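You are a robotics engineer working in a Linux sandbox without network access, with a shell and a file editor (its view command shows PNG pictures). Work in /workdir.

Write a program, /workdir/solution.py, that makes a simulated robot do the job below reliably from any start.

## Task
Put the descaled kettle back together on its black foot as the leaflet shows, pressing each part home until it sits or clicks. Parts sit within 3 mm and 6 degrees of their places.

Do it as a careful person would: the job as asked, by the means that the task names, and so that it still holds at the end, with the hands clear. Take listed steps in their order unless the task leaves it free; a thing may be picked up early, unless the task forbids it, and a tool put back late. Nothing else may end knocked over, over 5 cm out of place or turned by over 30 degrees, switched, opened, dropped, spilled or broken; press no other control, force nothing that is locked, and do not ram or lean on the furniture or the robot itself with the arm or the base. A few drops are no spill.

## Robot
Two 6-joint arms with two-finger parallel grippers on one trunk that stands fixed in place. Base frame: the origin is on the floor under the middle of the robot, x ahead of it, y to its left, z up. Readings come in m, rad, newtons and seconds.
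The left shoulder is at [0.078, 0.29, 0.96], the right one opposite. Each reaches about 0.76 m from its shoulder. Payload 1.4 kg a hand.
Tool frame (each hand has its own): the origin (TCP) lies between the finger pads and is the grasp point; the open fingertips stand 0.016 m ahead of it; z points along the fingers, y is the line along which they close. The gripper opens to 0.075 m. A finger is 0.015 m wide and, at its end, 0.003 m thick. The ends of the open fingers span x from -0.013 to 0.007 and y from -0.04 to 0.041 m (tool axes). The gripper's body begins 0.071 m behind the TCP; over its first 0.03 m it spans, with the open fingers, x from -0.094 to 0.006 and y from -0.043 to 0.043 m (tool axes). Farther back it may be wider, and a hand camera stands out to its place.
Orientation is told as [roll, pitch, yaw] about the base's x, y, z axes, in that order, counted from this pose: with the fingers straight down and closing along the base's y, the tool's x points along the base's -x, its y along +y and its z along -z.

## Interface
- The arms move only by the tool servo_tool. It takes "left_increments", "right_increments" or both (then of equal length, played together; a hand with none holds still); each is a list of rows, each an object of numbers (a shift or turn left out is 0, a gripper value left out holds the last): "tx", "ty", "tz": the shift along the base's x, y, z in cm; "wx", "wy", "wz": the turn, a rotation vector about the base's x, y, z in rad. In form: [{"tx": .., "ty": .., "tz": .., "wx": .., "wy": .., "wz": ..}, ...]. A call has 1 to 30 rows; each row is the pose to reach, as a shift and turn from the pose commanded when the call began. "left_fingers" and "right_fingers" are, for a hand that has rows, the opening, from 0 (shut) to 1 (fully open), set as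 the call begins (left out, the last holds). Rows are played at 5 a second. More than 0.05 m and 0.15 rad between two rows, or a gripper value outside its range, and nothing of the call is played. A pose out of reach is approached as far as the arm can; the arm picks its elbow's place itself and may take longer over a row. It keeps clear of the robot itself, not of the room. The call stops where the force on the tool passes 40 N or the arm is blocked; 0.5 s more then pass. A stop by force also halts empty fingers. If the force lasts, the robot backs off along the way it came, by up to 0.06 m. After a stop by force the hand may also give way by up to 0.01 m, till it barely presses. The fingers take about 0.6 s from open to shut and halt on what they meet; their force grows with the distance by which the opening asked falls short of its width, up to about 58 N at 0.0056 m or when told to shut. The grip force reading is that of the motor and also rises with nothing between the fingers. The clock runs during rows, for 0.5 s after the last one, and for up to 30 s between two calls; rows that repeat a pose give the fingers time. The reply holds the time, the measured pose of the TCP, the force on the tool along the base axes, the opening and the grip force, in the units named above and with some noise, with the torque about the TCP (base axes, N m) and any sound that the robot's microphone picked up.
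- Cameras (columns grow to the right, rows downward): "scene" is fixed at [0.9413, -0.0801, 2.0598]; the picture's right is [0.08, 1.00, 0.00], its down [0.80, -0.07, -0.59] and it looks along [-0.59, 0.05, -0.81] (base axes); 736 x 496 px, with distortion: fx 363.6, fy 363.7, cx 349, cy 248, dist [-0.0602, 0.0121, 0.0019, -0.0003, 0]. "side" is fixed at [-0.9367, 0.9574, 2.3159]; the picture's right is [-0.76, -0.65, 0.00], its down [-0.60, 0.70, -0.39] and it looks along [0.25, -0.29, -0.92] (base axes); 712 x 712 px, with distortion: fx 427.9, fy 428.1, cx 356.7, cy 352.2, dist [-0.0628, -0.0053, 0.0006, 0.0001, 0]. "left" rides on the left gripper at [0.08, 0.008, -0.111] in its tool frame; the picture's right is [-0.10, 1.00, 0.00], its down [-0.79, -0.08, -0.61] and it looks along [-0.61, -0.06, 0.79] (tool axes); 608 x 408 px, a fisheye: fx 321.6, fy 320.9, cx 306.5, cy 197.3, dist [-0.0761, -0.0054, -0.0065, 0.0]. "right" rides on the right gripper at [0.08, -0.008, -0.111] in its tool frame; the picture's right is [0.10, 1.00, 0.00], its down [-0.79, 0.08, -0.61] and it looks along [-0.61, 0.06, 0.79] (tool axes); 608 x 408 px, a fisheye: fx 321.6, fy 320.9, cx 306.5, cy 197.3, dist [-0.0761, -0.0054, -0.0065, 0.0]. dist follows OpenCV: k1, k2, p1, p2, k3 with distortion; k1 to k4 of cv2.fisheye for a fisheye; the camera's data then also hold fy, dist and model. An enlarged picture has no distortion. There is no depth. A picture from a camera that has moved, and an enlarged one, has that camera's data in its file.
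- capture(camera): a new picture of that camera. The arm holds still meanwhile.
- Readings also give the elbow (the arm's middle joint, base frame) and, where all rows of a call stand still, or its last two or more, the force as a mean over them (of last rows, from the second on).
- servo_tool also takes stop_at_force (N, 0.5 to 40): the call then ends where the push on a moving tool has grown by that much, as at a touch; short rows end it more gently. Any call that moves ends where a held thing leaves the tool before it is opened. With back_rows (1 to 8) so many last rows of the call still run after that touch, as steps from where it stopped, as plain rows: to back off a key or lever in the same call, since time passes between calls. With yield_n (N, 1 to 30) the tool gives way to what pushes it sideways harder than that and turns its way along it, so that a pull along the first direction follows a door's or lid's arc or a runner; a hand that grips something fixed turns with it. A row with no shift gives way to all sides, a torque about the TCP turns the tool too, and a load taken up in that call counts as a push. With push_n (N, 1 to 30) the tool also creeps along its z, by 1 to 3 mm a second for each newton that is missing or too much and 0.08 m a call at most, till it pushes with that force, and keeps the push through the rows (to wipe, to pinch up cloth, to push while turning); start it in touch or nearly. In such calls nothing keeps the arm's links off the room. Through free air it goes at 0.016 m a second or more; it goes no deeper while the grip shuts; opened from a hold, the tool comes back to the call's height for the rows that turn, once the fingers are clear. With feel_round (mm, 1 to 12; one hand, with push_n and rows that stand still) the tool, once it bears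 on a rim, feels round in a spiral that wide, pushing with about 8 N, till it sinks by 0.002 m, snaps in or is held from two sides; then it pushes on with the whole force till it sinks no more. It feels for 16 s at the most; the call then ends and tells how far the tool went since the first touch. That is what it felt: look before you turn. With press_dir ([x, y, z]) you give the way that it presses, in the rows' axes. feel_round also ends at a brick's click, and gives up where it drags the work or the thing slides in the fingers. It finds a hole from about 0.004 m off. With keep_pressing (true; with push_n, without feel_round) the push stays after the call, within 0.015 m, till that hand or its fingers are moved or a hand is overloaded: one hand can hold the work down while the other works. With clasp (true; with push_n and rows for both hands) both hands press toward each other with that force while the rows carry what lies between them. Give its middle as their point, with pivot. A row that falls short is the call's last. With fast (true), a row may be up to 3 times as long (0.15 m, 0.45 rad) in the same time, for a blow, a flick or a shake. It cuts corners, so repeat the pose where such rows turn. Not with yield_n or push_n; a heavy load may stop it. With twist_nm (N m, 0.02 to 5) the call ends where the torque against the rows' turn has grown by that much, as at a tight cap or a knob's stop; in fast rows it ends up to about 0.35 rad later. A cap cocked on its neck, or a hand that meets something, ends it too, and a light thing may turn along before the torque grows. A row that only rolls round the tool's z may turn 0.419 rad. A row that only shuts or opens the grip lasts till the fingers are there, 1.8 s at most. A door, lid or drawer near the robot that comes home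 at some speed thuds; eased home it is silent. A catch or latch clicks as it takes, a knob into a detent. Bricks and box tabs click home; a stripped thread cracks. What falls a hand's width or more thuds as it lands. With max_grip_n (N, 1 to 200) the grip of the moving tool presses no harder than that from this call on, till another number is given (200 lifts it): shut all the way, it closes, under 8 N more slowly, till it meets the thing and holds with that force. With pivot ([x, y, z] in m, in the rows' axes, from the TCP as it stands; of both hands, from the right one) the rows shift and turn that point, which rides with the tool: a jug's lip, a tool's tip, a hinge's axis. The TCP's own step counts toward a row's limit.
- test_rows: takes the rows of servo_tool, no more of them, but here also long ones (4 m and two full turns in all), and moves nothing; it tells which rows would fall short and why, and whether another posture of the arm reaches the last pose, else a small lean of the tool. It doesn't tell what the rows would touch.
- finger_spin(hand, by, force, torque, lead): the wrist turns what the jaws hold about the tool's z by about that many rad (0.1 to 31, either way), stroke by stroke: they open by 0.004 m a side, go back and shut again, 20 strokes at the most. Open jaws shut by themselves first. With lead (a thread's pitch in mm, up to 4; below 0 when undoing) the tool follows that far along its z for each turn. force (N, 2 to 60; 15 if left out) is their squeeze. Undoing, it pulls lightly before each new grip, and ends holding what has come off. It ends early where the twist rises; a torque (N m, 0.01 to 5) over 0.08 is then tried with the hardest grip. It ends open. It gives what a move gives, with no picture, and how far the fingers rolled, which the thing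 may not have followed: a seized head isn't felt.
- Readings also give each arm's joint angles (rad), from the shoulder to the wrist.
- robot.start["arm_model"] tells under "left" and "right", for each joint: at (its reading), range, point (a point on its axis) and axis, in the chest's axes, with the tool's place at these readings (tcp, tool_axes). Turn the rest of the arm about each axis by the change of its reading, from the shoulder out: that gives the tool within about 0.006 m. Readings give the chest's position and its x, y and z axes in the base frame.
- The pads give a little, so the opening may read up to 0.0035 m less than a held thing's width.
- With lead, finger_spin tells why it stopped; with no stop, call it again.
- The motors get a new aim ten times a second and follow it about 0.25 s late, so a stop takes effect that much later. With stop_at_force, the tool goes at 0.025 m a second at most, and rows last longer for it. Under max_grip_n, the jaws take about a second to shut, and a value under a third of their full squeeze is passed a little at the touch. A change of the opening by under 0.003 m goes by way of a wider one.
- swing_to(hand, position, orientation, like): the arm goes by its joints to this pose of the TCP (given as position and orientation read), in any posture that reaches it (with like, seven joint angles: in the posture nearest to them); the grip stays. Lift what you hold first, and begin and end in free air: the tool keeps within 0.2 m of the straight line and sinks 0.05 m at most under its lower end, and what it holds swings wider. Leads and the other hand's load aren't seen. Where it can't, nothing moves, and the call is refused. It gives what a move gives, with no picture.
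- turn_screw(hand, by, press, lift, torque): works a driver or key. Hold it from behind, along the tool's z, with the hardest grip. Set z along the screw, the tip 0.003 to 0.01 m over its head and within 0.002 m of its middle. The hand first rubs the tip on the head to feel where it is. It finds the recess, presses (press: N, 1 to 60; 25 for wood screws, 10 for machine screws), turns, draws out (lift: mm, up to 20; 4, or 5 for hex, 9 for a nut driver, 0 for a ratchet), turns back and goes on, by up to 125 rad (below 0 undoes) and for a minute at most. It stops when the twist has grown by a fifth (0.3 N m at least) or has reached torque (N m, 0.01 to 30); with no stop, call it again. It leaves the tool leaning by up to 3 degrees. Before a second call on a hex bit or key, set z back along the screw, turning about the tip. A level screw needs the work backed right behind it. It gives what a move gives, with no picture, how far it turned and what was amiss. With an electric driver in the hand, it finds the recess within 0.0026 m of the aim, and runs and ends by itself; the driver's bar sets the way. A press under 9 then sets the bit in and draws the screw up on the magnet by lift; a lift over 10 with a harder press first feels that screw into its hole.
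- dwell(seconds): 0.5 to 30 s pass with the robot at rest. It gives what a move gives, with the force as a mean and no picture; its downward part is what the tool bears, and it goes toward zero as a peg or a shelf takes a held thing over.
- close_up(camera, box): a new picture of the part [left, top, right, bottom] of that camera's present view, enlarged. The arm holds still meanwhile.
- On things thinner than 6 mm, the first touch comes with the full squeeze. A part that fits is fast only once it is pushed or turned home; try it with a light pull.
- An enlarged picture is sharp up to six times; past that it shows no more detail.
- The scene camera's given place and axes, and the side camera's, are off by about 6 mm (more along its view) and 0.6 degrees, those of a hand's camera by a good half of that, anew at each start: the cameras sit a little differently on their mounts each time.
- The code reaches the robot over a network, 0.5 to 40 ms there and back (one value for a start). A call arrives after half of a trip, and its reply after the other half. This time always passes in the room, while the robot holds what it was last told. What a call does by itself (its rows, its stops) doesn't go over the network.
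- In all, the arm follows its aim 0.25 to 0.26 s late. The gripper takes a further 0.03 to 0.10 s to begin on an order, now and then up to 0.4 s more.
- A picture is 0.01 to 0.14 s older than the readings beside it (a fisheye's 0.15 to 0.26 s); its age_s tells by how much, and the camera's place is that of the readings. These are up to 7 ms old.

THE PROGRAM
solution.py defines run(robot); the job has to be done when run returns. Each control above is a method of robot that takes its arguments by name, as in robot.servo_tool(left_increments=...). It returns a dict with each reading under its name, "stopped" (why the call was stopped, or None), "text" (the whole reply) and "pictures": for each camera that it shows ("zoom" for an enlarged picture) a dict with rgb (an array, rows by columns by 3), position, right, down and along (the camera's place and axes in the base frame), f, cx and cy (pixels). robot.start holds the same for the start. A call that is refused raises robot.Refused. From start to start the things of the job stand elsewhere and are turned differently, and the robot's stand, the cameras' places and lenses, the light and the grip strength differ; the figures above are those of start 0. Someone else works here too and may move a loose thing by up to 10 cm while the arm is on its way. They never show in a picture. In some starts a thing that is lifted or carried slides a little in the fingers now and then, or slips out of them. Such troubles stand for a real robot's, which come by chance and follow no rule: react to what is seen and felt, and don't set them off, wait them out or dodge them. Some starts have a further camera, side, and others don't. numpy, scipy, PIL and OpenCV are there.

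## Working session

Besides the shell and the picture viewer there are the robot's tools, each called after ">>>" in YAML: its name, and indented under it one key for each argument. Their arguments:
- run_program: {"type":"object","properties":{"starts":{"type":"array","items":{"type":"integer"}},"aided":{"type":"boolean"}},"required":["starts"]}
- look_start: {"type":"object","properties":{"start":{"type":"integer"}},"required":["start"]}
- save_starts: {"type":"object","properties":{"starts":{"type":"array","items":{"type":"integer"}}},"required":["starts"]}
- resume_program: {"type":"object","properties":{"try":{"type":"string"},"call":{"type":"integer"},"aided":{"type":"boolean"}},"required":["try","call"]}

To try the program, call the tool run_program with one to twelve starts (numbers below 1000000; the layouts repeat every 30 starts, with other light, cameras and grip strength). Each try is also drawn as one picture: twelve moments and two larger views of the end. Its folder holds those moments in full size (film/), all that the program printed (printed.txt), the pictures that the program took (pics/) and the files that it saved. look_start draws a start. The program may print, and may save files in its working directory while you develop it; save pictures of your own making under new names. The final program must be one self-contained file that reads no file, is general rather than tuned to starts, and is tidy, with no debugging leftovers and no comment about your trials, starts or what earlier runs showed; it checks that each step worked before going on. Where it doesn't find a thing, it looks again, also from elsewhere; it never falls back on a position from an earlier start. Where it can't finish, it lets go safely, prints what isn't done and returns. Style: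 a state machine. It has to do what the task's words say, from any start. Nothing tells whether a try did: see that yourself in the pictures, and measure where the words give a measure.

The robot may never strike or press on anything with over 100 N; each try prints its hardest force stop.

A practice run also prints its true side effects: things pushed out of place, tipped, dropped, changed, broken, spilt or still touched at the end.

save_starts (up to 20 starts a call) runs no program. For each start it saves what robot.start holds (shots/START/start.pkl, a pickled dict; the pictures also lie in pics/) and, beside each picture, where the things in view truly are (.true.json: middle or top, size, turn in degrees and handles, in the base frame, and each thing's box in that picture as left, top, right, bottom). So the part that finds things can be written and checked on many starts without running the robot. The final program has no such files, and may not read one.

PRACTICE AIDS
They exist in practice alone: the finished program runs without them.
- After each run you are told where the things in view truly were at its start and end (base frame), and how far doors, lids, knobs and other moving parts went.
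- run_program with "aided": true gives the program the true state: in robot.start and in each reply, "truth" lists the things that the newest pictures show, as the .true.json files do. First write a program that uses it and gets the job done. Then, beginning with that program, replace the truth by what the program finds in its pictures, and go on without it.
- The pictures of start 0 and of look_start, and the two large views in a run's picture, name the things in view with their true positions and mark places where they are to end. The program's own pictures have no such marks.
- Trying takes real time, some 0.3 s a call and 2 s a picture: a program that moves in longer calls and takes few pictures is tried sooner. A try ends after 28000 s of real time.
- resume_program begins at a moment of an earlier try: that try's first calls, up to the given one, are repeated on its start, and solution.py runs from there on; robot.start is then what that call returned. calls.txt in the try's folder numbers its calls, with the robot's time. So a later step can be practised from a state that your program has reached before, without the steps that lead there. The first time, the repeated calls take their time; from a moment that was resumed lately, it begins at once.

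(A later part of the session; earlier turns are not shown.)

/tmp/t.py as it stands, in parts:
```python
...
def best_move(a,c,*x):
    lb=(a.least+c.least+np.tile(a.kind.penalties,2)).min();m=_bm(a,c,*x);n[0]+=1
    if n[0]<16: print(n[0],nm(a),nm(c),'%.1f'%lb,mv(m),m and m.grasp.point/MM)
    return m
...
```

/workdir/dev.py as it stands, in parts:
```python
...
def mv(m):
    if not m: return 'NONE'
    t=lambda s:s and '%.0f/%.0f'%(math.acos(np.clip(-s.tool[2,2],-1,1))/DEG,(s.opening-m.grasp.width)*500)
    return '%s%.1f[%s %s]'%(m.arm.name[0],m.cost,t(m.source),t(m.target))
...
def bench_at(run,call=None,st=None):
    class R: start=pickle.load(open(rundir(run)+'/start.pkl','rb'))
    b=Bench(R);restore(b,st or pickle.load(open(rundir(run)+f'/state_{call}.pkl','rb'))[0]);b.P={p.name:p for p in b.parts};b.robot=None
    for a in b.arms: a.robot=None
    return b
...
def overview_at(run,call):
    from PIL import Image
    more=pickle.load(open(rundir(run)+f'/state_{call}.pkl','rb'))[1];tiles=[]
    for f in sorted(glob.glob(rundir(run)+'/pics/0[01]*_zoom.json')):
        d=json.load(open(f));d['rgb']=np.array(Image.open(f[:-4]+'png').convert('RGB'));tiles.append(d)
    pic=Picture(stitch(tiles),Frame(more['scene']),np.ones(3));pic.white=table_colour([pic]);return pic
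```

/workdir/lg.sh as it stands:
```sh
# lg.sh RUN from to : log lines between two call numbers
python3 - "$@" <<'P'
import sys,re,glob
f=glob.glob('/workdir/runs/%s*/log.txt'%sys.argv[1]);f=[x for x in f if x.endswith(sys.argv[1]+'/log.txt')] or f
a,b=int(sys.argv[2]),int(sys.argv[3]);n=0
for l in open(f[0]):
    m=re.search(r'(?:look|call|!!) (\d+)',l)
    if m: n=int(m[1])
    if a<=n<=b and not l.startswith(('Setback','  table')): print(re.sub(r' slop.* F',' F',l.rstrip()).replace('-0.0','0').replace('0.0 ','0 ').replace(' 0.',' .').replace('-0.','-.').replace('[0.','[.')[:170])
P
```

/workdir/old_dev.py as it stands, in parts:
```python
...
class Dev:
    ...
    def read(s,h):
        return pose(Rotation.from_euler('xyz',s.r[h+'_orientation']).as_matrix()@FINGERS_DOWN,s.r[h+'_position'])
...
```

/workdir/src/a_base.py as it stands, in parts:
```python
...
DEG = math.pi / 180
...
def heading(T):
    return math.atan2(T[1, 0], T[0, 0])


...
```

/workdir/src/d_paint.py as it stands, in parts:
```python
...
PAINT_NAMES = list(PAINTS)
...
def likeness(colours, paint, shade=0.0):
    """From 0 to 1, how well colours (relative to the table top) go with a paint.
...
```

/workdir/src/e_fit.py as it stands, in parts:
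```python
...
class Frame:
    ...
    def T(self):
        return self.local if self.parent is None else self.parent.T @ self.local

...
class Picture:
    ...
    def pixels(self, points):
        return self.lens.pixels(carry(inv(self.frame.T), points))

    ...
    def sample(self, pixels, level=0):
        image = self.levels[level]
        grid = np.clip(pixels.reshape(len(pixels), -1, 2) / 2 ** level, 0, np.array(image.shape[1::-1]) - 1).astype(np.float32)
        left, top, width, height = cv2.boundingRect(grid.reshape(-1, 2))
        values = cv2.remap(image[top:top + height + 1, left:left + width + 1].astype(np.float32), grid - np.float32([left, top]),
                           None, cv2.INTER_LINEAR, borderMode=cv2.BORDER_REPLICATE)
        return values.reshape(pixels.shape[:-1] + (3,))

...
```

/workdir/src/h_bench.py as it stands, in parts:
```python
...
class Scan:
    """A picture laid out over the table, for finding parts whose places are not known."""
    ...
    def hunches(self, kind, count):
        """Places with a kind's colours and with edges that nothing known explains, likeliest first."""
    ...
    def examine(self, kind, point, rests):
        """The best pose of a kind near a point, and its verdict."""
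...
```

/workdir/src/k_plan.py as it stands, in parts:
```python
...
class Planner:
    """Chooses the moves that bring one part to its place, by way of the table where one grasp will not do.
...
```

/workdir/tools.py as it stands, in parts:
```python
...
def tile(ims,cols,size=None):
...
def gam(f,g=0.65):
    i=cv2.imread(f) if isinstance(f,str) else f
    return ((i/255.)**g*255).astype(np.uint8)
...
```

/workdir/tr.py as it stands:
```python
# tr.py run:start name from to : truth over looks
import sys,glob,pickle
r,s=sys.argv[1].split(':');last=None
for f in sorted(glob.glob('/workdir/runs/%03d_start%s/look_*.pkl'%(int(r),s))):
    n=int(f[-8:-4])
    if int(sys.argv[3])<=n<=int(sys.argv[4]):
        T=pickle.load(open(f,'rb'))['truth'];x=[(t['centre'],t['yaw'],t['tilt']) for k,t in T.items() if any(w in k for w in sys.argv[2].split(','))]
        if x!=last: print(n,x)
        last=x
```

```bash
cd /workdir && cat src/g_arm.py; cat w.py
```

```text
# -------------------------------------------------------------------- arms

def finger_balls():
    """Spheres (x, y, z, radius) that fill one finger; the ones farther back are padded."""
    balls, z = [], 14.5
    while z > -66:
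        back, inner, outer = (np.interp(-z, -FINGER[:, 0], FINGER[:, k]) for k in (1, 2, 3))
        radius = (outer - inner) / 2
        back = min(back, -7) if z > -48 else -90
        for x in np.linspace(back + radius, FINGER_FRONT - radius, round((FINGER_FRONT - back) / radius / 1.8)):
            balls.append((x, outer - radius, z, radius + max(0, -z - 10) * 0.06))
        z -= 1.5 * radius
    return np.array(balls) * MM


FINGER_BALLS = finger_balls()
PALM_BALLS = np.array([(x, y, -77, 19) for x in (-77, -55, -33, -11) for y in (-32, -11, 11, 32)]
                      + [(-44, 0, z, 38) for z in (-105, -135, -165, -200)]
                      + [(80, 0, -114, 25), (55, 0, -105, 14), (35, 0, -100, 14), (10, 0, -95, 16)]) * MM


def hand_balls(width):
    finger = FINGER_BALLS + (0, width / 2, 0, 0)
    return np.vstack([finger, finger * (1, -1, 1, 1), PALM_BALLS])


def eased(length, pace):
    """Shares of a way for each row, at no more than a pace: a soft start and a softer end."""
    count = math.ceil(1.75 * length / pace) + 3
    left = 1 - np.arange(1, count + 1) / count
    return 1 - left ** 3 * (4 - 3 * left)


class Lag:
    """How far each joint stays behind its aim: a steady part, and friction against its last move."""

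    FRICTION = np.array([4, 14, 6, 3, 5, 6]) * 1e-3

    def __init__(self):
        self.values = np.column_stack([np.zeros(6), self.FRICTION])
        self.covariance = np.zeros((6, 2, 2))
        self.forget(4)

    def forget(self, amount):
        self.covariance += amount * np.array([np.diag([0.003, 0.07 * friction]) ** 2 for friction in self.FRICTION])

    def expect(self, way):
        return self.values[:, 0] + way * self.values[:, 1]

    def learn(self, way, lag, noise):
        for joint in np.flatnonzero(way):
            row, P = np.array([1, way[joint]]), self.covariance[joint]
            surprise = lag[joint] - row @ self.values[joint]
            P[0, 0] += max(0, abs(surprise) - 3.5 * noise[joint]) ** 2
            gain = P @ row / (row @ P @ row + noise[joint] ** 2)
            self.values[joint] += gain * surprise
            P -= np.outer(gain, row @ P)


class Arm:
    """One arm: where it truly is, and how to move it despite friction and play.

    Joint angles are the true ones unless they are called read.
    """

    # How far off the arm's base (shift, turn) and its joints' zeros may be.
    DOUBTS = np.r_[np.array([8, 5, 5]) * MM, np.array([0.2, 0.9, 0.1, 0.4, 0.5, 0.6, 2.2, 1.6, 2.2]) * DEG]
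    FLEX = np.array([0, 0.045, 0.07, 0.16, 0, 0]) * DEG
    PLAY = 0.16 * DEG
    SLOP = doubt(2, 0.35)
    STIFFNESS = np.array([65, 65, 65, 22, 9, 9.0])
    # Sets of joints with which a small correction can be made, and how unsteady each joint is (m).
    TEAMS = np.array(list(itertools.product((False, True), repeat=6)))[1:]
    UNSTEADY = np.array([0.4, 0.7, 0.6, 0.35, 0.3, 0.15]) * MM

    def __init__(self, robot, name):
        self.robot, self.name, self.heard = robot, name, Counter()
        self.side = 1 if name == "left" else -1
        start = robot.start
        self.chain = Chain(start["arm_model"][name], np.array(start["chest position"]))
        self.errors = np.zeros(len(self.DOUBTS))
        self.aim = self._read_pose(start)
        self.lens, self.white = Lens(start["pictures"][name]), np.full(3, 140)
        self.flange = Frame(np.eye(4))
        self.tool = Frame(np.eye(4), self.flange, self.SLOP)
        self.camera = Frame(inv(self.aim) @ given_pose(start["pictures"][name]), self.tool, doubt(3.5, 0.25))
        self.fingers = [Frame(np.eye(4), self.tool, shape=finger_shape(side)) for side in (1, -1)]
        self.hand = self.fingers + [Frame(np.eye(4), self.tool, shape=palm_shape())]
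        self.read_joints = self.chain.solve(self.aim)[0]
        self.trail, self.lag = np.zeros(6), Lag()
        self.held, self.adrift = None, False
        self.note(start)

    def _call(self, control, **arguments):
        reply = getattr(self.robot, control)(**arguments)
        for sounds in re.findall("heard: (.*)", reply["text"]):
            self.heard.update(re.findall("[a-z]+", sounds))
        return reply

    def _read_pose(self, reply):
        turn = Rotation.from_euler("xyz", reply[self.name + "_orientation"]).as_matrix()
        return pose(turn @ FINGERS_DOWN, reply[self.name + "_position"])

    def base(self, errors):
        return shifted(turned(np.eye(4), errors[3:6], self.chain.points[0]), errors[:3])

    def give(self, q, trail):
        """How far flex and play take each joint beyond its reading."""
        torques = self.chain.sag_torques(q)
        load = np.tanh(torques / 0.1)
        return self.FLEX * torques + self.PLAY * (load + (1 - np.abs(load)) * trail)

    def pose_with(self, joints, errors):
        """The tool's pose for joint angles that lack only the errors of their zeros."""
        return self.base(errors) @ self.chain.forward(joints + errors[6:])[0]

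    def pose_at(self, q):
        return self.pose_with(q - self.errors[6:], self.errors)

    def solve(self, T):
        q, margin = self.chain.solve(inv(self.base(self.errors)) @ T, self.errors[6:])
        return q + self.errors[6:], margin

    def within_limits(self, q):
        return np.clip(q, *(self.chain.limits + self.errors[6:, None] + (0.03, -0.03)).T)

    def displaced(self, q, shift):
        """Joint angles with the tool shifted, and turned no more than its reach demands."""
        T = shifted(self.pose_at(q), shift)
        across = np.cross(unit((T[:3, 3] - self.chain.points[0]) * (1, 1, 0)), EZ)
        pitches = np.array([0, 5, -5, 10, -10, 15, 20, -20, 25, 30, 40, 50, 60, 75]) * DEG
        choices, margins = self.solve(np.array([turned(T, across * pitch) for pitch in pitches]))
        return self.within_limits(choices[np.minimum(margins, 0.06).argmax()]) if norm(shift) else q

    def distance(self, start, end):
        """How long a move by the joints is at its fastest stretch, with turns counted as lengths."""
        poses = self.pose_at(np.linspace(start, end, 9))
        turns = rotvec(poses[1:, :3, :3] @ np.swapaxes(poses[:-1, :3, :3], 1, 2))
        return 8 * np.linalg.norm([np.diff(poses[:, :3, 3], axis=0), 0.33 * turns], axis=2).max()

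    def note(self, reply):
        """Take in the readings of a reply; the tool's pose is read more finely than the joints are."""
        joints = self.chain.solve(self._read_pose(reply))[0]
        step = joints - self.read_joints
        self.trail = np.clip(self.trail - step / self.PLAY, -1, 1)
        self.reply, self.read_joints = reply, joints
        self.q = joints + self.errors[6:] + self.give(joints, self.trail)
        self.flange.local = self.pose_at(self.q)
        kept = math.exp(-norm(step) / 2)
        self.tool.local = blend(np.eye(4), self.tool.local, kept)
        self.tool.covariance = 0.92 * kept ** 2 * (self.tool.covariance - self.SLOP) + self.SLOP
        self.width = reply[self.name + "_gripper_width"]
        self.force = np.array(reply[self.name + "_contact_force"])
        for finger, side in zip(self.fingers, (1, -1)):
            finger.local = upright(y=side * self.width / 2)

    def balls(self, q, extra):
        """Centres and radii of spheres about the arm's links and of extra ones that ride with the tool."""
        T, points, _ = self.chain.forward(q)
        base = self.base(self.errors)
        shares = np.array([(0, 2, 1, 0, 0, 0), (0, 1, 2, 0, 0, 0), (0, 0, 3, 0, 0, 0), (0, 0, 2.25, 0.75, 0, 0),
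                           (0, 0, 1.5, 1.5, 0, 0), (0, 0, 0.75, 2.25, 0, 0), (0, 0, 0, 3, 0, 0), (0, 0, 0, 0, 0, 3)]) / 3
        centres = np.concatenate([carry_each(base @ T, extra[:, :3]), carry(base, shares @ points)], -2)
        return centres, np.r_[extra[:, 3], 0.06, 0.06, 0.06, 0.07, 0.065, 0.06, 0.05, 0.075]

    def _play(self, aims, width=None, **options):
        """Send commanded poses as rows."""
        if width is not None:
            options[self.name + "_fingers"] = float(np.clip(width / WIDEST, 0, 1))
        for first in range(0, len(aims), 30):
            steps = [gap(self.aim, aim) for aim in aims[first:first + 30]]
            rows = [dict(zip(("tx", "ty", "tz", "wx", "wy", "wz"), np.r_[shift * 100, turn].round(5).tolist())) for shift, turn in steps]
            reply = self._call("servo_tool", **{self.name + "_increments": rows}, **options)
            self.note(reply)
            self.aim = aims[first + len(rows) - 1]
            if reply["stopped"] or "out of reach" in reply["text"]:
                self.aim, self.adrift = self._read_pose(reply), True
            if reply["stopped"]:
                raise Setback(f"the {self.name} arm was stopped: {reply['stopped']}")
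            if "meet the other arm" in reply["text"]:
                raise Crowded(f"the {self.name} arm is hindered by the other")

    def lead(self, q, force, point):
        """How far beyond their places the joints must aim to bring a force to bear at a point of the tool."""
        T, points, axes = self.chain.forward(q)
        return np.cross(axes, carry(T, point) - points) @ force / self.STIFFNESS

    def follow(self, path, width=None, leads=None):
        """Go through joint angles, aiming ahead by their lag. Further leads mean that the hand is in touch."""
        aims, way, trail, first = [], np.zeros(6), self.trail, self.read_joints
        for before, q, lead in zip([self.q, *path], path, np.broadcast_to(0.0 if leads is None else leads, np.shape(path))):
            way = np.clip(way + (q - before) / 8e-4, -1, 1)
            trail = np.where(np.abs(way) > 0.6, -np.sign(way), trail)
            read = q - self.errors[6:] - self.give(q - self.errors[6:], trail) + self.lag.expect(way)
            if self.held:
                lead = lead + self.lead(q, EZ * self.held.kind.weight, carry(self.held.local, self.held.kind.centre))
            aims.append(self.chain.forward(read + lead)[0])
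        shift, turn = gap(self.aim, aims[0])
        count = math.ceil(max(norm(shift) / 0.045, norm(turn) / 0.14))
        self._play([blend(self.aim, aims[0], k / count) for k in range(1, count)] + aims + aims[-1:], width)
        moved = self.read_joints - first
        self.lag.forget(0.02 + min(norm(moved), 1))
        if leads is None and not self.adrift:
            noise = np.hypot(0.002, 0.9 * MM * np.linalg.norm(np.linalg.pinv(self.chain.jacobian(self.q, np.zeros(3)))[:, :3], axis=1))
            self.lag.learn(np.where(np.abs(way) > 0.9, way, np.sign(moved) * (np.abs(moved) > 2 * noise)), read - self.read_joints, noise)
        else:
            self.tool.covariance = self.SLOP

    def line_to(self, T, pace):
        """Joint angles that take the tool along a straight line."""
        start, end = self.flange.T, T @ inv(self.tool.local)
        shift, turn = gap(start, end)
        path, margins = self.solve(np.array([blend(start, end, share) for share in eased(max(norm(shift), 0.2 * norm(turn)), pace)]))
        if margins[-1] < -0.15:
            raise Setback(f"the {self.name} arm cannot reach that far")
        return self.within_limits(path)

    def glide(self, T, pace=0.01, width=None):
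        self.follow(self.line_to(T, pace), width)

    def bear(self, T, force, point, pace=3 * MM):
        """Go to a pose in touch with something, pushing with a force at a point of the tool as the way ends."""
        path = self.line_to(T, pace)
        self.follow(path, leads=np.outer(np.linspace(0, 1, len(path)), self.lead(path[-1], force, point)))

    def sway(self, T, point):
        """Lean lightly on something and push to all sides in turn, so that a peg caught in the mouth of its hole slips in."""
        path = self.line_to(T, 3 * MM)
        pushes = spokes(np.arange(20) * math.pi / 4) * np.interp(range(20), (0, 3, 16, 19), (0.7, 2, 2, 0))[:, None]
        leads = [self.lead(path[-1], push - 1.8 * EZ, point) for push in np.vstack([np.zeros((len(path), 3)), pushes])]
        self.follow(np.vstack([path, path[[-1] * len(pushes)]]), leads=np.array(leads))

    def touch_down(self, T):
        """Sink toward a pose in short steps, until the hand stays behind."""
        height = self.tool.T[2, 3] - T[2, 3]
        for rest in np.linspace(height, 0, 2 + int(height / 0.006))[1:]:
            self.follow(self.line_to(shifted(T, EZ * rest), 0.01)[-1:], leads=0.0)
            if self.tool.T[2, 3] - T[2, 3] > rest + 4 * MM:
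                break

    def withdraw(self, shift):
        """Move out of touch."""
        self.follow(self.line_to(shifted(self.tool.T, shift), 6 * MM), leads=0.0)

    def settle(self, T, slack, point=(0, 0, 0)):
        """Correct, with as few joints as will do, until a point of the tool is within a slack of where a
        pose would have it: sideways and in height (mm), and in tilt and heading (degrees)."""
        slack = np.take(slack, [0, 0, 1, 2, 2, 3]) * np.repeat([MM, DEG], 3)
        for attempt in range(8):
            miss = np.r_[carry(T, point) - carry(self.tool.T, point), gap(self.tool.T, T)[1]] / slack
            if max(norm(miss[:2]), *np.abs(miss[2:])) < 1 + 0.06 * attempt:
                break
            if norm((miss * slack)[:3]) > 5 * MM or norm((miss * slack)[3:]) > 3 * DEG:
                self.glide(T, 6 * MM)
                continue
            J = self.chain.jacobian(self.q, point) / slack[:, None]
            steps = [np.linalg.lstsq(np.vstack([J * team, 60 * np.eye(6)]), np.r_[miss, np.zeros(6)])[0] for team in self.TEAMS]
            costs = [norm(miss - J @ step) ** 2 + norm(self.UNSTEADY[team] / 1.5 / slack[0]) ** 2 for step, team in zip(steps, self.TEAMS)]
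            self.follow(self.q + np.outer(eased(MM, 1), steps[np.argmin(costs)]))

    def sweep(self, corners, width=None):
        """Move by the joints through some postures, easing in and out of each."""
        pace = 0.036 if self.held else 0.044
        self.follow(np.vstack([start + np.outer(eased(self.distance(start, end), pace), end - start)
                               for start, end in zip([self.q, *corners], corners)]), width)
        if self.adrift:
            self.anchor()

    def anchor(self):
        """Make sure of the commanded pose, from which rows count, after a row has fallen short."""
        reading = {key: self.reply[f"{self.name}_{key}"] for key in ("position", "orientation")}
        aim = self._read_pose(self.reply)
        try:
            self.note(self._call("swing_to", hand=self.name, like=self.reply[self.name + "_joint angles"], **reading))
        except self.robot.Refused:
            return
        self.aim, self.adrift = aim, False

    def set_fingers(self, width, **options):
        self._play([self.aim] * 2, width, **options)

    def picture(self, points=None):
        """A new picture from the hand: the whole view, or enlarged about some points."""
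        if points is None:
            return Picture(self._call("capture", camera=self.name)["pictures"][self.name], self.camera, self.white)
        pixels = np.clip(self.lens.pixels(carry(inv(self.camera.T), points)), 0, self.lens.size - 1)
        half = np.clip(np.ptp(pixels, axis=0).max() / 2, 50, self.lens.size[1] / 2 - 2)
        middle = np.clip((pixels.min(0) + pixels.max(0)) / 2, half, self.lens.size - 1 - half)
        box = [int(value) for value in (*(middle - half), *(middle + half))]
        return Picture(self._call("close_up", camera=self.name, box=box)["pictures"]["zoom"], self.camera, self.white)

    def posture(self, x, y, z, yaw=0, pitch=0, lean=0):
        """Joint angles for a tool pose told for the left arm, mirrored for the right (angles in degrees)."""
        place = np.array([x, self.side * y, z])
        out = unit((place - self.chain.points[0]) * (1, 1, 0))
        turn = rot(np.cross(out, EZ) * pitch * DEG) @ rot(out * self.side * lean * DEG) @ rot(EZ * self.side * yaw * DEG)
        return self.within_limits(self.solve(pose(turn @ FINGERS_DOWN, place))[0])

    @property
    def parked(self):
        return self.posture(0.2, 0.36, 1.08, 23, 40)
# w.py run:n run:n ... [size= cols= crop= bare=]
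exec(open('/workdir/dev.py').read())
o=dict(size=380,cols=5,crop=True,bare=False,g=.6,when='after');o.update({x.split('=')[0]:eval(x.split('=')[1]) for x in sys.argv[1:] if '=' in x});ims=[]
for x in sys.argv[1:]:
    if '=' in x: continue
    r,s,n=x.split(':');b,pics,bodies=load_look('%03d_start%s/'%(int(r),s),int(n),o['when'])
    for p in pics:
        im=draw(p,[] if o['bare'] else bodies,b.screens,size=o['size'],crop=o['crop'],g=o['g']);cv2.putText(im,s+':'+n,(4,16),0,.5,(0,0,255),2);ims.append(im)
cv2.imwrite('/tmp/a.png',tile(ims,min(o['cols'],len(ims)),(o['size'],)*2))
```

```bash
cd /workdir && sh lg.sh 026_start18 0 185 | cut -c1-150 | grep -v "bear\|grip" | head -60; ls runs/026_start18/film | head -20; python3 tr.py 26:18 thermostat 0 200
```

```text
   [1]
  search rocker cap 1 .30 (array([ .34, -.11,  .74]), array([.  , .01, 1.  ])) call 12
  search second thermostat 1 .00 False call 12
== CHOOSE foot  call 52  t 96 cpu 17 MB 275
!! 54 the rocker cap is not where it was thought to be < choose check_table check_table
== RECOVER foot  call 54  t 96 cpu 20 MB 275
  look 58 g0/2 .54 .78 .67 .00 free d [0 0 .0] [0 0 .0] F 1.6
  look 58 g0/2 .72 free d [.4 -1.2 0] [.4 -.2 -.2] F 1.6
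  look 58 g0/6 .72 free d [.4 -1.2 0] [.4 -.2 -.2] F 1.6
  look 58 g0/10 .72 free d [.4 -1.2 0] [.4 -.2 -.2] F 1.6
== CHOOSE foot  call 58  t 116 cpu 22 MB 276
limescale filter l1.2[14/7 13/7] pinch [ .  . 45.] pad [-2.  .  2.] from [ .45 -.    .74] to [ .25 07  .74] rise 22 call 60
  look 64 g0/3 .74 .10 .59 .00 free d [0 -.1 -.3] [-.5 .6 0] F .0
  look 69 g0/2 .85 free d [-.2 .1 0] [-.8 -.5 -.2] F .4
  look 81 g0/3 .83 held d [-.3 .6 -.5] [.2 -.2 .7] F -2.0
  look 84 g0/3 .83 held d [0 0 0] [0 0 0] F 1.4
  look 89 g0/3 .79 .58 .44 .34 free d [-.3 0 0] [-.2 .1 -.2] F -2.1
== CHOOSE foot  call 89  t 180 cpu 29 MB 302
foot l0.1[0/7 0/4] pinch [13.64 50.9  31.  ] pad [-1.  .  9.] from [.32 .04 .74] to [ .38 02  .74] rise 12 call 91
  look 93 g0/3 .71 .84 .52 .37 free d [-.3 .3 .2] [.1 .2 .1] F -.9
  look 96 g0/2 .68 free d [.1 0 -.1] [-.2 .1 0] F 1.5
  look 100 g2/3 .70 held d [-3.7 -.7 .1] [.1 .1 3.7] F -4.8
  look 102 g0/3 .69 held d [0 0 .1] [0 0 0] F -1.5
  look 107 g0/3 .70 .80 .69 .57 free d [-.1 .1 .6] [0 .1 -.1] F -2.0
== CHOOSE control block  call 113  t 227 cpu 40 MB 319
control block r1.1[18/7 20/7] pinch [ .  . 10.] pad [ .  . 11.] from [ .24 -.43  .75] to [ .4  -.49  .74] rise 22 call 115
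  look 117 g1/3 .71 .79 .66 .00 free d [-.2 -.1 .2] [-.7 -.4 0] F 1.1
  look 118 g0/2 .89 free d [1.1 .5 .5] [-.7 .5 -.2] F 1.1
  look 121 g0/2 .89 free d [.2 .1 .0] [0 .2 -.1] F .8
  look 126 g0/3 .82 held d [-.1 -.2 -.1] [.5 0 -.2] F -2.9
  look 129 g2/3 .82 held d [-.7 0 2.2] [.1 -1.3 -.3] F 1.7
  look 134 g0/3 .73 .56 .76 .11 free d [-2.5 -.3 .2] [.4 -.5 .4] F -2.4
== CHOOSE control block  call 134  t 268 cpu 48 MB 319
control block r0.7[1/7 0/4] pinch [ .  . 10.] pad [ .  . 11.] from [ .4  -.5   .74] to [ .38 02  .75] rise 26 call 136
  look 138 g0/3 .74 .71 .76 .44 free d [-.4 -.2 .1] [-.3 .3 0] F -1.0
  look 139 g0/2 .78 free d [.3 .4 .6] [.1 .1 .0] F -1.0
  look 142 g0/2 .78 free d [.1 0 .0] [.2 .2 .1] F .9
  look 147 g0/3 .79 held d [.1 -.1 -.4] [-.3 .1 -.3] F -1.4
== PUT_IN control block  call 147  t 283 cpu 50 MB 319
  look 153 g0/3 .82 .66 held d [.6 -.2 3.3] [.7 1.5 -.5] MISS [-3.8 3.4 22.2] [.9 2.2 .6] F 1.0
  look 153 g0/11 .82 .66 held d [.6 -.2 3.3] [.7 1.5 -.5] MISS [-3.8 3.4 22.2] [.9 2.2 .6] F 1.0
  look 160 g0/3 .84 .65 held d [-.1 -.1 .3] [.1 0 0] MISS [.4 -.2 17.8] [.2 .2 .5] F .0
  look 163 g0/3 .83 .66 held d [0 0 .1] [0 -.1 0] MISS [.3 -.5 7.2] [-.1 .2 .0] F 1.8
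== PRESS control block  call 168  t 329 cpu 56 MB 319
  look 170 g0/4 .84 .65 free d [-.1 .3 -.6] [-.2 0 .2] MISS [-.4 0 .1] [-.1 -.2 .2] F -2.0
== CHOOSE first thermostat  call 170  t 329 cpu 58 MB 319
!! 172 the first thermostat can be neither taken nor shoved < nudge nudge
== RECOVER first thermostat  call 172  t 329 cpu 99 MB 319
  look 179 g0/2 .70 .71 .63 .37 free d [0 0 .0] [0 0 .0] F .1
  look 179 g0/3 .66 free d [.3 .2 -.1] [.3 -.1 .4] F .1
  look 179 g0/7 .66 free d [.3 .2 -.1] [.3 -.1 .4] F .1
  look 179 g7/11 .83 free d [-.4 1.6 .3] [6.9 2.4 3.0] F .1
== CHOOSE first thermostat  call 179  t 383 cpu 101 MB 319
!! 181 the first thermostat can be neither taken nor shoved < nudge nudge
== RECOVER first thermostat  call 181  t 383 cpu 131 MB 319
  look 185 g0/2 .70 .70 .64 .35 free d [0 0 .0] [0 0 .0] F 1.1
  look 185 g0/3 .84 free d [.1 .3 -.1] [.1 -.1 .0] F 1.1
  look 185 g0/7 .84 free d [.1 .3 -.1] [.1 -.1 .0] F 1.1
  look 185 g7/11 .85 free d [.2 .4 -.1] [.8 -.3 -.1] F 1.1
== CHOOSE first thermostat  call 185  t 426 cpu 132 MB 319
00_0s.png
01_36s.png
02_64s.png
03_90s.png
04_129s.png
05_163s.png
06_227s.png
07_291s.png
08_420s.png
09_591s.png
10_764s.png
11_922s.png
58 [([0.506, -0.493, 0.749], 72.0, 0)]
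64 [([0.544, -0.275, 0.757], 144.0, 0)]
107 [([0.506, -0.493, 0.749], 72.0, 0)]
```

```bash
cd /workdir && python3 w.py 26:18:179 26:18:185 crop=False size=700 cols=2
```

```text
(no output)
```

View /tmp/a.png

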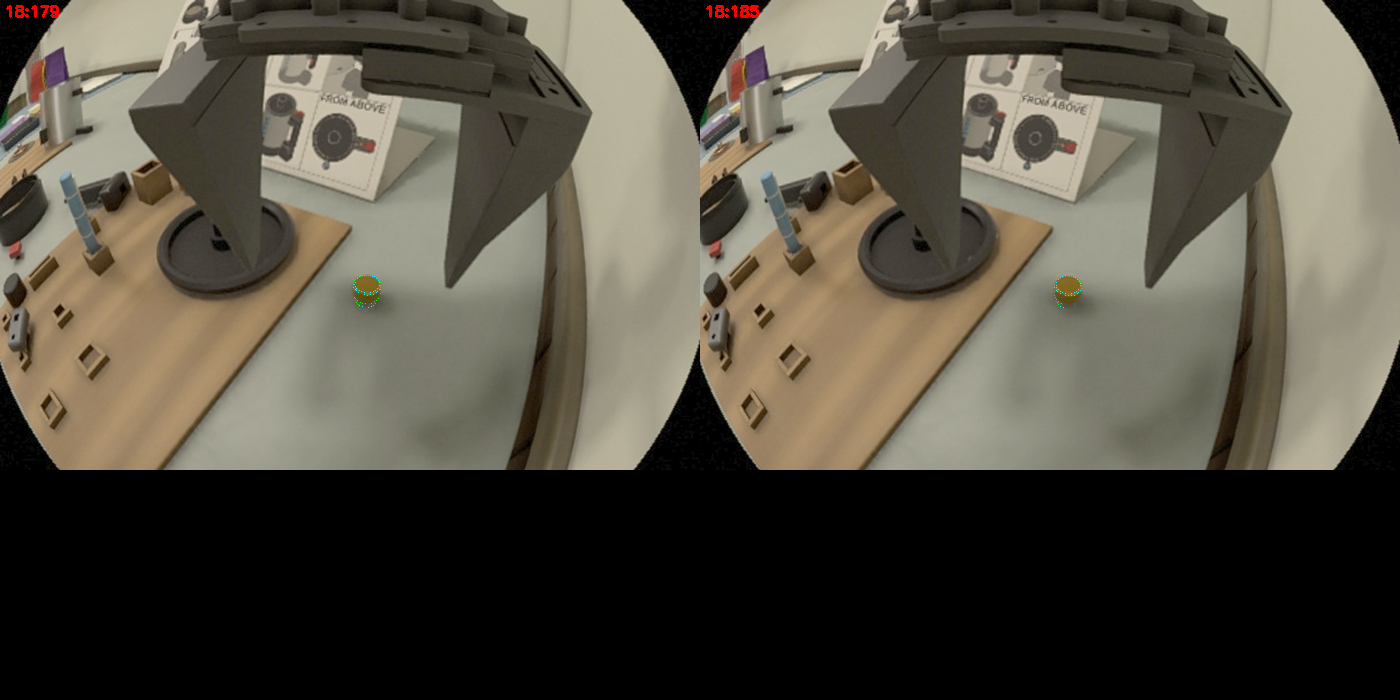

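```bash
cd /workdir && cat > /tmp/d.py <<'E'
exec(open('/workdir/dev.py').read())
for call in (170,179):
    b=bench_at('026_start18',call)
    for n in ('first thermostat','second thermostat','control block','foot','rocker cap'):
        p=b.P[n];print(n,p.T[:3,3]*1000,p.T[2,:3],p.known,p.seated, heading(p.T)/DEG)
p=b.P['first thermostat'];pl=Planner(b,p)
print('src',mv(best_move(pl.source,pl.source)),'seat',mv(best_move(pl.seat,pl.seat)), p.goal)
print(np.isfinite(pl.source.least).reshape(2,-1).sum(1),np.isfinite(pl.seat.least).reshape(2,-1).sum(1))
E
python3 /tmp/d.py
```

```text
first thermostat [ 501.75 -494.4   739.54] [ 0.01 -0.13  0.99] True False 9.102273156300816
second thermostat [ 501.2  -492.99  739.81] [ 0.02 -0.02  1.  ] True False -7.496051924482563
control block [379.29 -19.29 753.67] [ 0.   -0.01  1.  ] True True 67.96175828980222
foot [379.68 -19.3  741.91] [-0. -0.  1.] True True 67.75723123626359
rocker cap [ 341.09 -112.18  740.5 ] [0.01 0.   1.  ] True False 146.8824873906135
first thermostat [ 501.34 -492.78  739.85] [-0.01 -0.01  1.  ] True False 12.045721354184622
second thermostat [ 501.2  -492.99  739.81] [ 0.02 -0.02  1.  ] True False -7.496051924482563
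control block [379.29 -19.29 753.67] [ 0.   -0.01  1.  ] True True 67.96175828980222
foot [379.68 -19.3  741.91] [-0. -0.  1.] True True 67.75723123626359
rocker cap [ 341.09 -112.18  740.5 ] [0.01 0.   1.  ] True False 146.8824873906135
src NONE seat r1.3[0/4 0/4] [[ 0.38 -0.93 -0.01  0.37]
 [ 0.93  0.38  0.   -0.01]
 [ 0.   -0.01  1.    0.76]
 [ 0.    0.    0.    1.  ]]
[0 0] [380 382]
```

```bash
cd /workdir && cat src/i_survey.py
```

```text
# ------------------------------------------------------------------ survey

def stitch(tiles):
    """One picture's data from enlarged tiles of the same camera."""
    focal = min(tile["f"] for tile in tiles)
    lenses = [Lens(tile) for tile in tiles]
    low = np.min([-lens.centre * focal / lens.focal for lens in lenses], axis=0)
    size = np.max([(lens.size - lens.centre) * focal / lens.focal - low for lens in lenses], axis=0).astype(int)
    rgb = np.zeros((size[1], size[0], 3), np.uint8)
    for tile, lens in zip(tiles, lenses):
        warp = np.column_stack([np.diag(focal / lens.focal), -lens.centre * focal / lens.focal - low])
        cv2.warpAffine(np.ascontiguousarray(tile["rgb"], np.uint8), warp, rgb.shape[1::-1], rgb, cv2.INTER_LINEAR, cv2.BORDER_TRANSPARENT)
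    return {"rgb": rgb, "f": focal, "cx": -low[0], "cy": -low[1]}


def still(picture, bodies):
    """Pin a picture to its camera's present pose, with the bodies that now may be in its way."""
    camera = Frame(picture.frame.T)
    picture.frame, picture.shade = camera, 0.0
    picture.blinds = [Frame(inv(camera.T) @ body.T, camera, shape=body.shape) for body in bodies]
    return picture


class Calibration:
    """Pictures from one hand, and the errors of the arm and of the camera's mount that they reveal."""

    SLOP = doubt(0.6, 0.08)

    def __init__(self, arm):
        self.arm, self.mount = arm, arm.camera.local
        self.prior = linalg.block_diag(np.diag(Arm.DOUBTS ** 2), arm.camera.covariance)
        self.values, self.covariance = np.zeros(len(self.prior)), self.prior
        self.views = []

    def camera(self, joints, values):
        return self.arm.pose_with(joints, values[:-6]) @ nudged(self.mount, values[-6:])

    def expect(self, joints):
        """The camera's pose by the present values, and how it changes with them."""
        T = self.camera(joints, self.values)
        return T, np.array([offset(T, self.camera(joints, self.values + step)) for step in np.eye(len(self.values)) * 1e-4]).T / 1e-4

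    def add(self, picture, joints, bodies):
        """Find where a picture was taken from, going by bodies whose places are known."""
        T, A = self.expect(joints)
        camera = picture.frame
        camera.local, camera.covariance = T, A @ self.covariance @ A.T + doubt(3, 0.5)
        sizes = np.sqrt(np.diag(camera.covariance))
        bodies, edges, guesses = [body for body in bodies if picture.faces(body)], EdgeMap(picture, 1), []
        outline = outline_of(picture, bodies, bodies, 6) if bodies else [()]
        if len(outline[0]) < 60:
            return False
        for roll in np.arange(-round(sizes[5] / 0.009), round(sizes[5] / 0.009) + 1) * 0.025:
            camera.local = nudged(T, np.r_[0, 0, 0, 0, 0, roll])
            shift, worth = edges.slide(*outline, 3 * picture.lens.focal[0] * math.hypot(sizes[3:5].max(), sizes[:2].max() / 0.25))
            middle = picture.pixels(outline[0]).mean(0)
            guesses.append((worth, turned(camera.T, swing(picture.rays(middle + shift), picture.rays(middle)), picture.eye)))
        camera.local = max(guesses, key=lambda guess: guess[0])[1]
        matches, _ = fit([picture], bodies, bodies, [camera], (9, 6, 4, 2.5), [T], 8)
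        if score(matches) < 0.28:
            return False
        gain = self.covariance @ A.T @ np.linalg.inv(camera.covariance)
        self.values, self.covariance = self.values + gain @ offset(T, camera.T), self.covariance - gain @ A @ self.covariance
        self.views.append((picture, joints))
        return True

    def linearise(self):
        """The cameras' poses and their joint covariance as known before any picture."""
        poses, slopes = zip(*[self.expect(joints) for _, joints in self.views])
        A = np.vstack(slopes)
        covariance = A @ self.prior @ A.T + np.kron(np.eye(len(poses)), self.SLOP)
        return poses, A, covariance

    def conclude(self):
        """Hand the errors that explain the cameras' fitted poses to the arm."""
        for _ in range(2):
            poses, A, covariance = self.linearise()
            seen = np.concatenate([offset(T, picture.frame.T) for T, (picture, _) in zip(poses, self.views)])
            self.values = self.prior @ A.T @ np.linalg.solve(covariance, seen + A @ self.values)
        self.arm.errors, self.arm.camera.local = self.values[:-6], nudged(self.mount, self.values[-6:])
        self.arm.note(self.arm.reply)


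class Survey:
    """Finds the boards and the parts, and measures the arms against them."""

    # Tool poses from which a hand's camera sees its half of the table: x, y, z, yaw, pitch, lean.
    TOUR = [(0.27, 0.30, 0.98, 0, 4, 0), (0.34, 0.38, 0.94, -45, 0, -15), (0.46, 0.38, 0.93, -85, 20, 0),
            (0.55, 0.32, 0.93, -108, 32, 0), (0.46, 0.14, 0.93, 85, 18, 0), (0.34, 0.10, 0.93, 45, 0, 15),
            (0.28, 0.14, 0.94, -20, -8, 0)]
    # Large and plainly coloured parts are looked for first, so that they cannot be taken for the others.
    ORDER = "gauge pipe seal jug lid foot plate handle knob cap thermostat lens filter block switch".split()
    SURE, LIKELY = 0.52, 0.42

    def __init__(self, bench):
        self.bench = bench
        self.scene = Frame(given_pose(bench.robot.start["pictures"]["scene"]), None, doubt(6, 0.6))

    def overview(self, detail=1.4):
        """A picture of the whole work zone from the fixed camera, enlarged to so many pixels to the millimetre."""
        robot = self.bench.robot
        lens = Lens(robot.start["pictures"]["scene"])
        zone = np.array(list(itertools.product(*(np.arange(*span, 0.03) for span in ZONE), (TABLE_TOP, TABLE_TOP + 0.1))))
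        pixels = np.clip(lens.pixels(carry(inv(self.scene.T), zone)), 0, lens.size - 1)
        size = lens.size / np.clip(detail / MM * norm(self.scene.T[:3, 3] - zone.mean(0)) / lens.focal[0], 1.2, 6)
        tiles = []
        for cell in np.unique((pixels - pixels.min(0)) // (size - 8), axis=0):
            low = np.clip(pixels.min(0) + cell * (size - 8) - 4, 0, lens.size - 1 - size)
            tiles.append(robot.close_up(camera="scene", box=[int(value) for value in (*low, *(low + size))])["pictures"]["zoom"])
        picture = Picture(stitch(tiles), self.scene, np.ones(3))
        picture.white = table_colour([picture])
        return still(picture, [piece for arm in self.bench.arms for piece in arm.hand])

    def tour(self, arm):
        """Pictures of the table from one hand, each with the joint angles at which it was taken."""
        views = []
        for stop in self.TOUR:
            arm.sweep([arm.posture(*stop)], WIDEST)
            views.append((still(arm.picture(), arm.hand), arm.q - arm.errors[6:]))
        arm.white = table_colour([picture for picture, _ in views])
        for picture, _ in views:
            picture.white = arm.white
        return views

    @staticmethod
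    def measure_mount(arm):
        """Find how the camera sits on the hand, from where it sees the fingers at two openings."""
        camera, given = arm.camera, arm.camera.local
        for width in (0.07, 0.012):
            arm.set_fingers(width)
            picture = arm.picture(carry(arm.tool.T, [(x, y, z) for x, z in ((-14, 22), (8, -40)) for y in (-45, 45)] * np.array(MM)))
            prior = camera.local
            if prior is given:
                outline = outline_of(picture, arm.fingers, arm.hand, 4)
                shift, _ = EdgeMap(picture, 1).slide(*outline, 11 * MM * picture.scale(arm.tool.T[:3, 3]))
                tips = arm.tool.T[:3, 3]
                seen = picture.eye + picture.rays(picture.pixels(tips) + shift) * norm(tips - picture.eye)
                camera.hang(arm.tool, shifted(camera.T, tips - seen))
            _, covariance = fit([picture], arm.fingers, arm.hand, [camera], (3, 2, 1.2, 0.8), [prior])
            camera.covariance = covariance + doubt(0.15, 0.02)

    def adjust(self, overview, calibrations, reaches):
        """Fit all cameras and all known bodies at once."""
        bench = self.bench
        pictures, priors, blocks = [overview], [self.scene.T], [self.scene.covariance]
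        means = [np.zeros(6)]
        for calibration in calibrations:
            poses, A, covariance = calibration.linearise()
            pictures += [picture for picture, _ in calibration.views]
            priors += poses
            means.append(-A @ calibration.values)
            blocks.append(covariance)
        bodies = bench.fixtures
        priors += [upright(*board.T[:2, 3], TABLE_TOP, heading(board.T)) for board in bench.boards] + [part.T for part in bench.known]
        blocks += [doubt((20, 20, 0.05), (0.02, 0.02, 4))] * 2 + [doubt(8, 6)] * len(bench.known)
        fit(pictures, bodies, bodies, [picture.frame for picture in pictures] + bodies, reaches, priors, 8,
            linalg.block_diag(*blocks), np.concatenate(means + [np.zeros(6 * len(bodies))]))
        for calibration in calibrations:
            calibration.conclude()
        return pictures

    def search(self, part, scans, count, every_rest):
        """Look for a part in each scan, and try what turns up against all the pictures."""
        bench, pictures, best = self.bench, [scan.picture for scan in scans], (0.0, None)
        holder = HOLDERS.get(part.kind.name)

        def guesses():
            if holder:
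                yield bench.rack.T @ upright(*np.array([*holder[:2], BOARD[2]]) * MM)
            for rests, scan in itertools.product([part.kind.usual_rests] + [part.kind.rests] * every_rest, scans):
                yield from [T for _, T in scan.find(part.kind, rests, count)[:2]]

        for T in guesses():
            body = Frame(T, None, doubt(3, 4), part.shape)
            fit(pictures, [body], bench.fixtures, [body], (4, 2.5, 1.5, 1), spacing=3)
            if bench.in_zone(body.middle):
                best = max(best, (verdict(pictures, body, bench.fixtures), body.T), key=lambda result: result[0])
            if best[0] > self.SURE:
                break
        return best

    def in_order(self):
        return sorted([part for part in self.bench.parts if not part.known], key=lambda part: self.ORDER.index(part.kind.name))

    def gather(self, scans, needed, count, every_rest=False):
        for part in self.in_order():
            worth, T = self.search(part, scans, count, every_rest)
            if worth > needed:
                part.hang(None, T)
                part.known = True
                settle_twins([scan.picture for scan in scans], part, self.bench.fixtures)

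    def run(self):
        bench = self.bench
        for arm in bench.arms:
            arm.sweep([arm.parked])
        overview = self.overview()
        scan = Scan(bench, overview)
        for board, side in zip(bench.boards, (-1, 1)):
            scan.find_board(board, side)
        self.adjust(overview, [], (5, 3, 2))
        self.gather([Scan(bench, overview)], self.SURE, 6)
        calibrations = []
        for arm in bench.arms:
            views = self.tour(arm)
            self.measure_mount(arm)
            arm.sweep([arm.parked])
            calibration = Calibration(arm)
            for _ in range(2):
                views = [view for view in views if not calibration.add(*view, bench.fixtures)]
            if len(calibration.views) < 3:
                raise Setback(f"the {arm.name} hand's pictures do not agree with the overview")
            calibrations.append(calibration)
        self.adjust(overview, calibrations, (6, 4, 3))
        pictures = self.adjust(overview, calibrations, (2, 1.5))
        self.scene.local = overview.frame.T
        for part in bench.known:
            part.known = verdict(pictures, part, bench.fixtures) > self.LIKELY
        if self.in_order():
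            scans = [Scan(bench, picture) for picture in pictures]
            self.gather(scans, self.SURE, 3)
            self.gather(scans, self.LIKELY, 3, every_rest=True)
        for part in bench.known:
            part.last_sight = part.middle, min(verdict([overview], part, bench.fixtures), 0.5)
```

```bash
cd /workdir && python3 w.py 26:18:64 crop=False size=900 cols=1 bare=True; ls runs/026_start18/pics | grep png | head -50 | tr '\n' ' '; ls *.py; sed -n 1,60p src/e_fit.py | head -5
```

```text
000_left.png 000_right.png 000_scene.png 000_side.png 004_zoom.png 005_zoom.png 006_zoom.png 007_zoom.png 008_zoom.png 009_zoom.png 010_zoom.png 011_zoom.png 012_zoom.png 013_zoom.png 016_left.png 018_left.png 021_left.png 023_left.png 027_left.png 030_left.png 032_left.png 035_zoom.png 037_zoom.png 041_right.png 044_right.png 046_right.png 049_right.png 053_right.png 056_right.png 058_right.png 061_zoom.png 063_zoom.png 066_zoom.png 068_zoom.png 073_right.png 074_zoom.png 075_zoom.png 081_left.png 087_zoom.png 101_zoom.png 104_zoom.png 110_left.png 111_zoom.png 112_zoom.png 115_left.png 118_zoom.png 123_zoom.png 125_zoom.png 131_left.png 135_zoom.png bias.py
camtruth.py
dev.py
ed.py
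exp1.py
fin.py
fiterr.py
full.py
land.py
lib.py
old_dev.py
part.py
plan.py
pmodels.py
refit.py
refit2.py
sfm.py
smoke.py
snaps.py
solution.py
st.py
tools.py
tr.py
v.py
w.py


# ------------------------------------------------------------ pose fitting

def doubt(mm, degrees):
```

```bash
cd /workdir && cat > /tmp/d.py <<'E'
exec(open('/workdir/dev.py').read())
b=bench_at('026_start18',52)
pic=overview_at('026_start18',52)
u=pic.pixels(np.array([.54,-.275,.757])).astype(int)
im=pic.levels[0][max(u[1]-250,0):u[1]+250,u[0]-250:u[0]+250,::-1]
ims=[gam(im,.7)]
for n in (41,44,46,49,53,56,58):
    ims.append(cv2.imread('/workdir/runs/026_start18/pics/%03d_right.png'%n)[::-1,::-1])
cv2.imwrite('/tmp/a.png',tile(ims,4,(450,330)))
E
python3 /tmp/d.py
```

```text
(no output)
```

View /tmp/a.png

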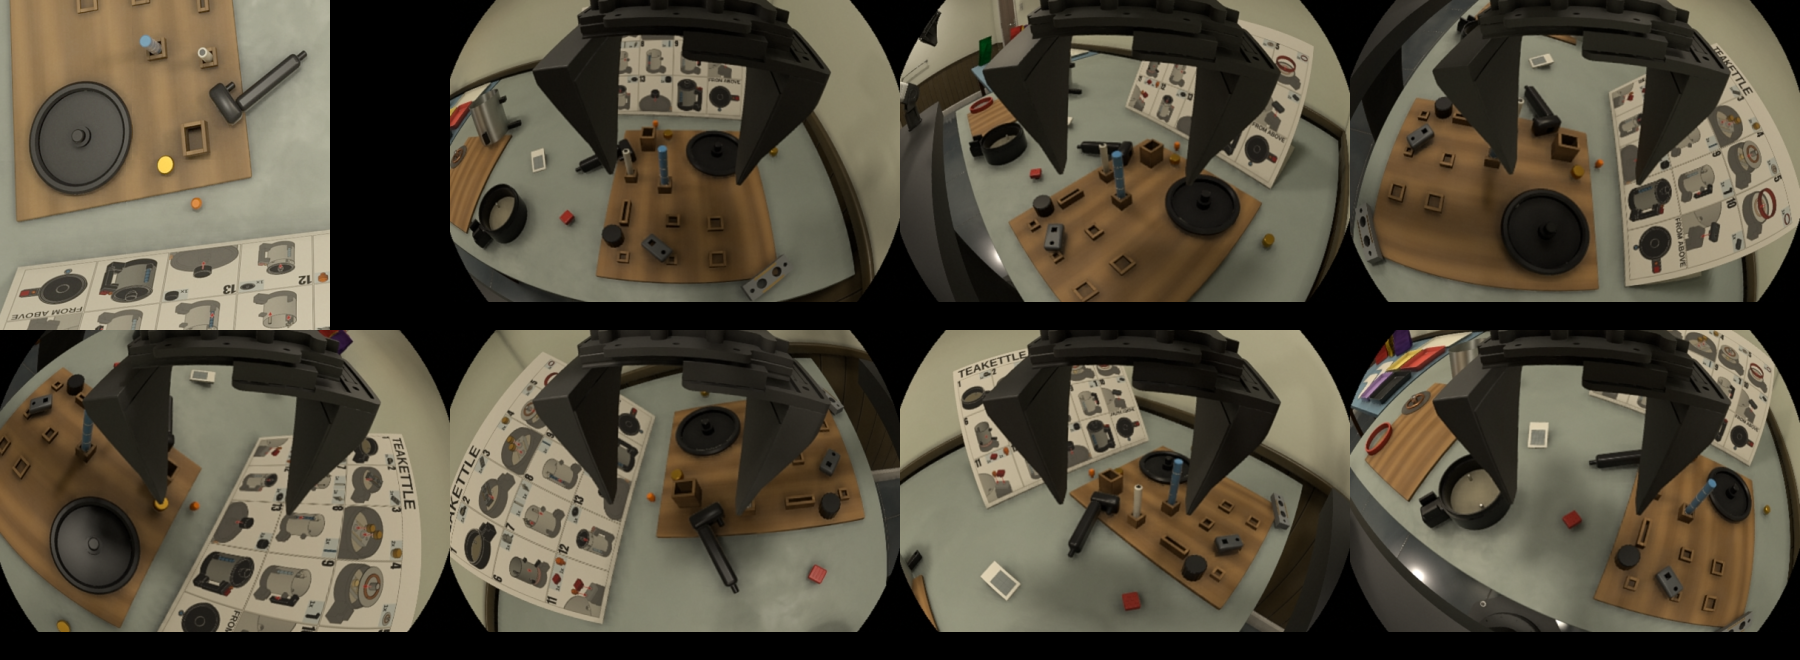

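```bash
cd /workdir && cat src/d_paint.py && cat > /tmp/d.py <<'E'
exec(open('/workdir/dev.py').read())
b=bench_at('026_start18',52)
pic=overview_at('026_start18',52);pic.blinds=[]
p=b.P['second thermostat'];p.known=False
for pt in ([.540,-.276,.766],[.501,-.493,.758],[.341,-.112,.757]):
    c=pic.sample(pic.pixels(np.array([pt])));print(c,c/pic.white,[(n,round(float(likeness(c/pic.white,i)[0]),2)) for i,n in enumerate(PAINT_NAMES) if likeness(c/pic.white,i)[0]>.01])
s=Scan(b,pic);print(s.hunches(p.kind,6));print(s.examine(p.kind,np.array([.54,-.276,.758]),p.kind.usual_rests))
E
python3 /tmp/d.py
```

```text
# ----------------------------------------------------------------- colours

# Ranges of log brightness, log(red / green) and log(green / blue), relative to the table top.
PAINTS = {
    "hole": ((-9, 9), (-9, 9), (-9, 9)),
    "any": ((-9, 9), (-9, 9), (-9, 9)),
    "black": ((-9, -0.75), (-0.1, 0.25), (-0.2, 0.35)),
    "slate": ((-1.5, -0.25), (-0.03, 0.1), (-0.15, 0.05)),
    "grey": ((-1.3, 0.05), (-0.02, 0.13), (-0.12, 0.15)),
    "steel": ((-1.3, 9), (-0.02, 0.22), (-0.12, 0.26)),
    "cream": ((-0.5, 9), (0.04, 0.17), (-0.05, 0.2)),
    "wood": ((-1.5, 0.2), (0.24, 0.42), (0.26, 0.65)),
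    "yellow": ((-1.3, 9), (0.12, 0.42), (0.75, 9)),
    "brass": ((-1.3, 9), (0.12, 0.42), (0.45, 9)),
    "orange": ((-1.2, 9), (0.45, 0.9), (0.55, 9)),
    "copper": ((-9, 9), (0.3, 0.7), (0.2, 1.0)),
    "red": ((-9, 9), (0.7, 9), (-0.15, 0.55)),
    "blue": ((-9, 9), (-9, -0.12), (-9, -0.12)),
}
SHADE = 0.7
PAINT_NAMES = list(PAINTS)
PAINT_RANGES = np.array(list(PAINTS.values()), np.float32)


def tones(colours):
    logs = np.log(colours + np.float32(0.04))
    return np.log(colours.mean(-1) + np.float32(0.02)), logs[..., 0] - logs[..., 1], logs[..., 1] - logs[..., 2]


def likeness(colours, paint, shade=0.0):
    """From 0 to 1, how well colours (relative to the table top) go with a paint.

    The shade tells what it counts if they go with it only as it would look in a shadow.
    """
    def agreement(dimming, softness):
        excess = 0
        for k, (tone, soft) in enumerate(zip(tones(colours), (0.25, 0.08, 0.12))):
            low, high = PAINT_RANGES[paint, k, 0] - dimming * (k == 0), PAINT_RANGES[paint, k, 1]
            excess = excess + (np.maximum(np.maximum(low - tone, tone - high), 0) / (soft * softness)) ** 2
        return np.exp(-0.5 * np.minimum(excess, 60))

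    return np.maximum(agreement(0, 1), shade * agreement(1.2, 1.6)) if shade else agreement(0, 1)


def bareness(colours):
    """From 0 to 1, how much colours look like the bare table or a bare board."""
    bright, red, green = tones(colours)
    table = np.exp(-(red / 0.03) ** 2 - (green / 0.05) ** 2 - (bright / 0.55) ** 4)
    return np.maximum(table, np.exp(-((red - 0.3) / 0.09) ** 4 - ((green - 0.38) / 0.2) ** 4 - ((bright + 0.5) / 0.55) ** 4))
[[255.   199.94  58.97]] [[1.84 1.45 0.51]] [('hole', 1.0), ('any', 1.0), ('wood', 0.02), ('yellow', 1.0), ('brass', 1.0), ('orange', 0.03), ('copper', 0.71)]
[[163.61 120.79  31.3 ]] [[1.18 0.87 0.27]] [('hole', 1.0), ('any', 1.0), ('yellow', 1.0), ('brass', 1.0), ('orange', 0.13), ('copper', 0.82)]
[[164.93  94.64  79.87]] [[1.19 0.68 0.69]] [('hole', 1.0), ('any', 1.0), ('wood', 0.03), ('copper', 0.2), ('red', 0.1)]
[[ 0.54 -0.27  0.76]
 [ 0.5  -0.5   0.76]
 [ 0.56  0.23  0.76]]
(0.46807053436956136, array([[ 1.  ,  0.  , -0.  ,  0.54],
       [-0.  ,  1.  , -0.  , -0.27],
       [ 0.  ,  0.  ,  1.  ,  0.75],
       [ 0.  ,  0.  ,  0.  ,  1.  ]]))
```

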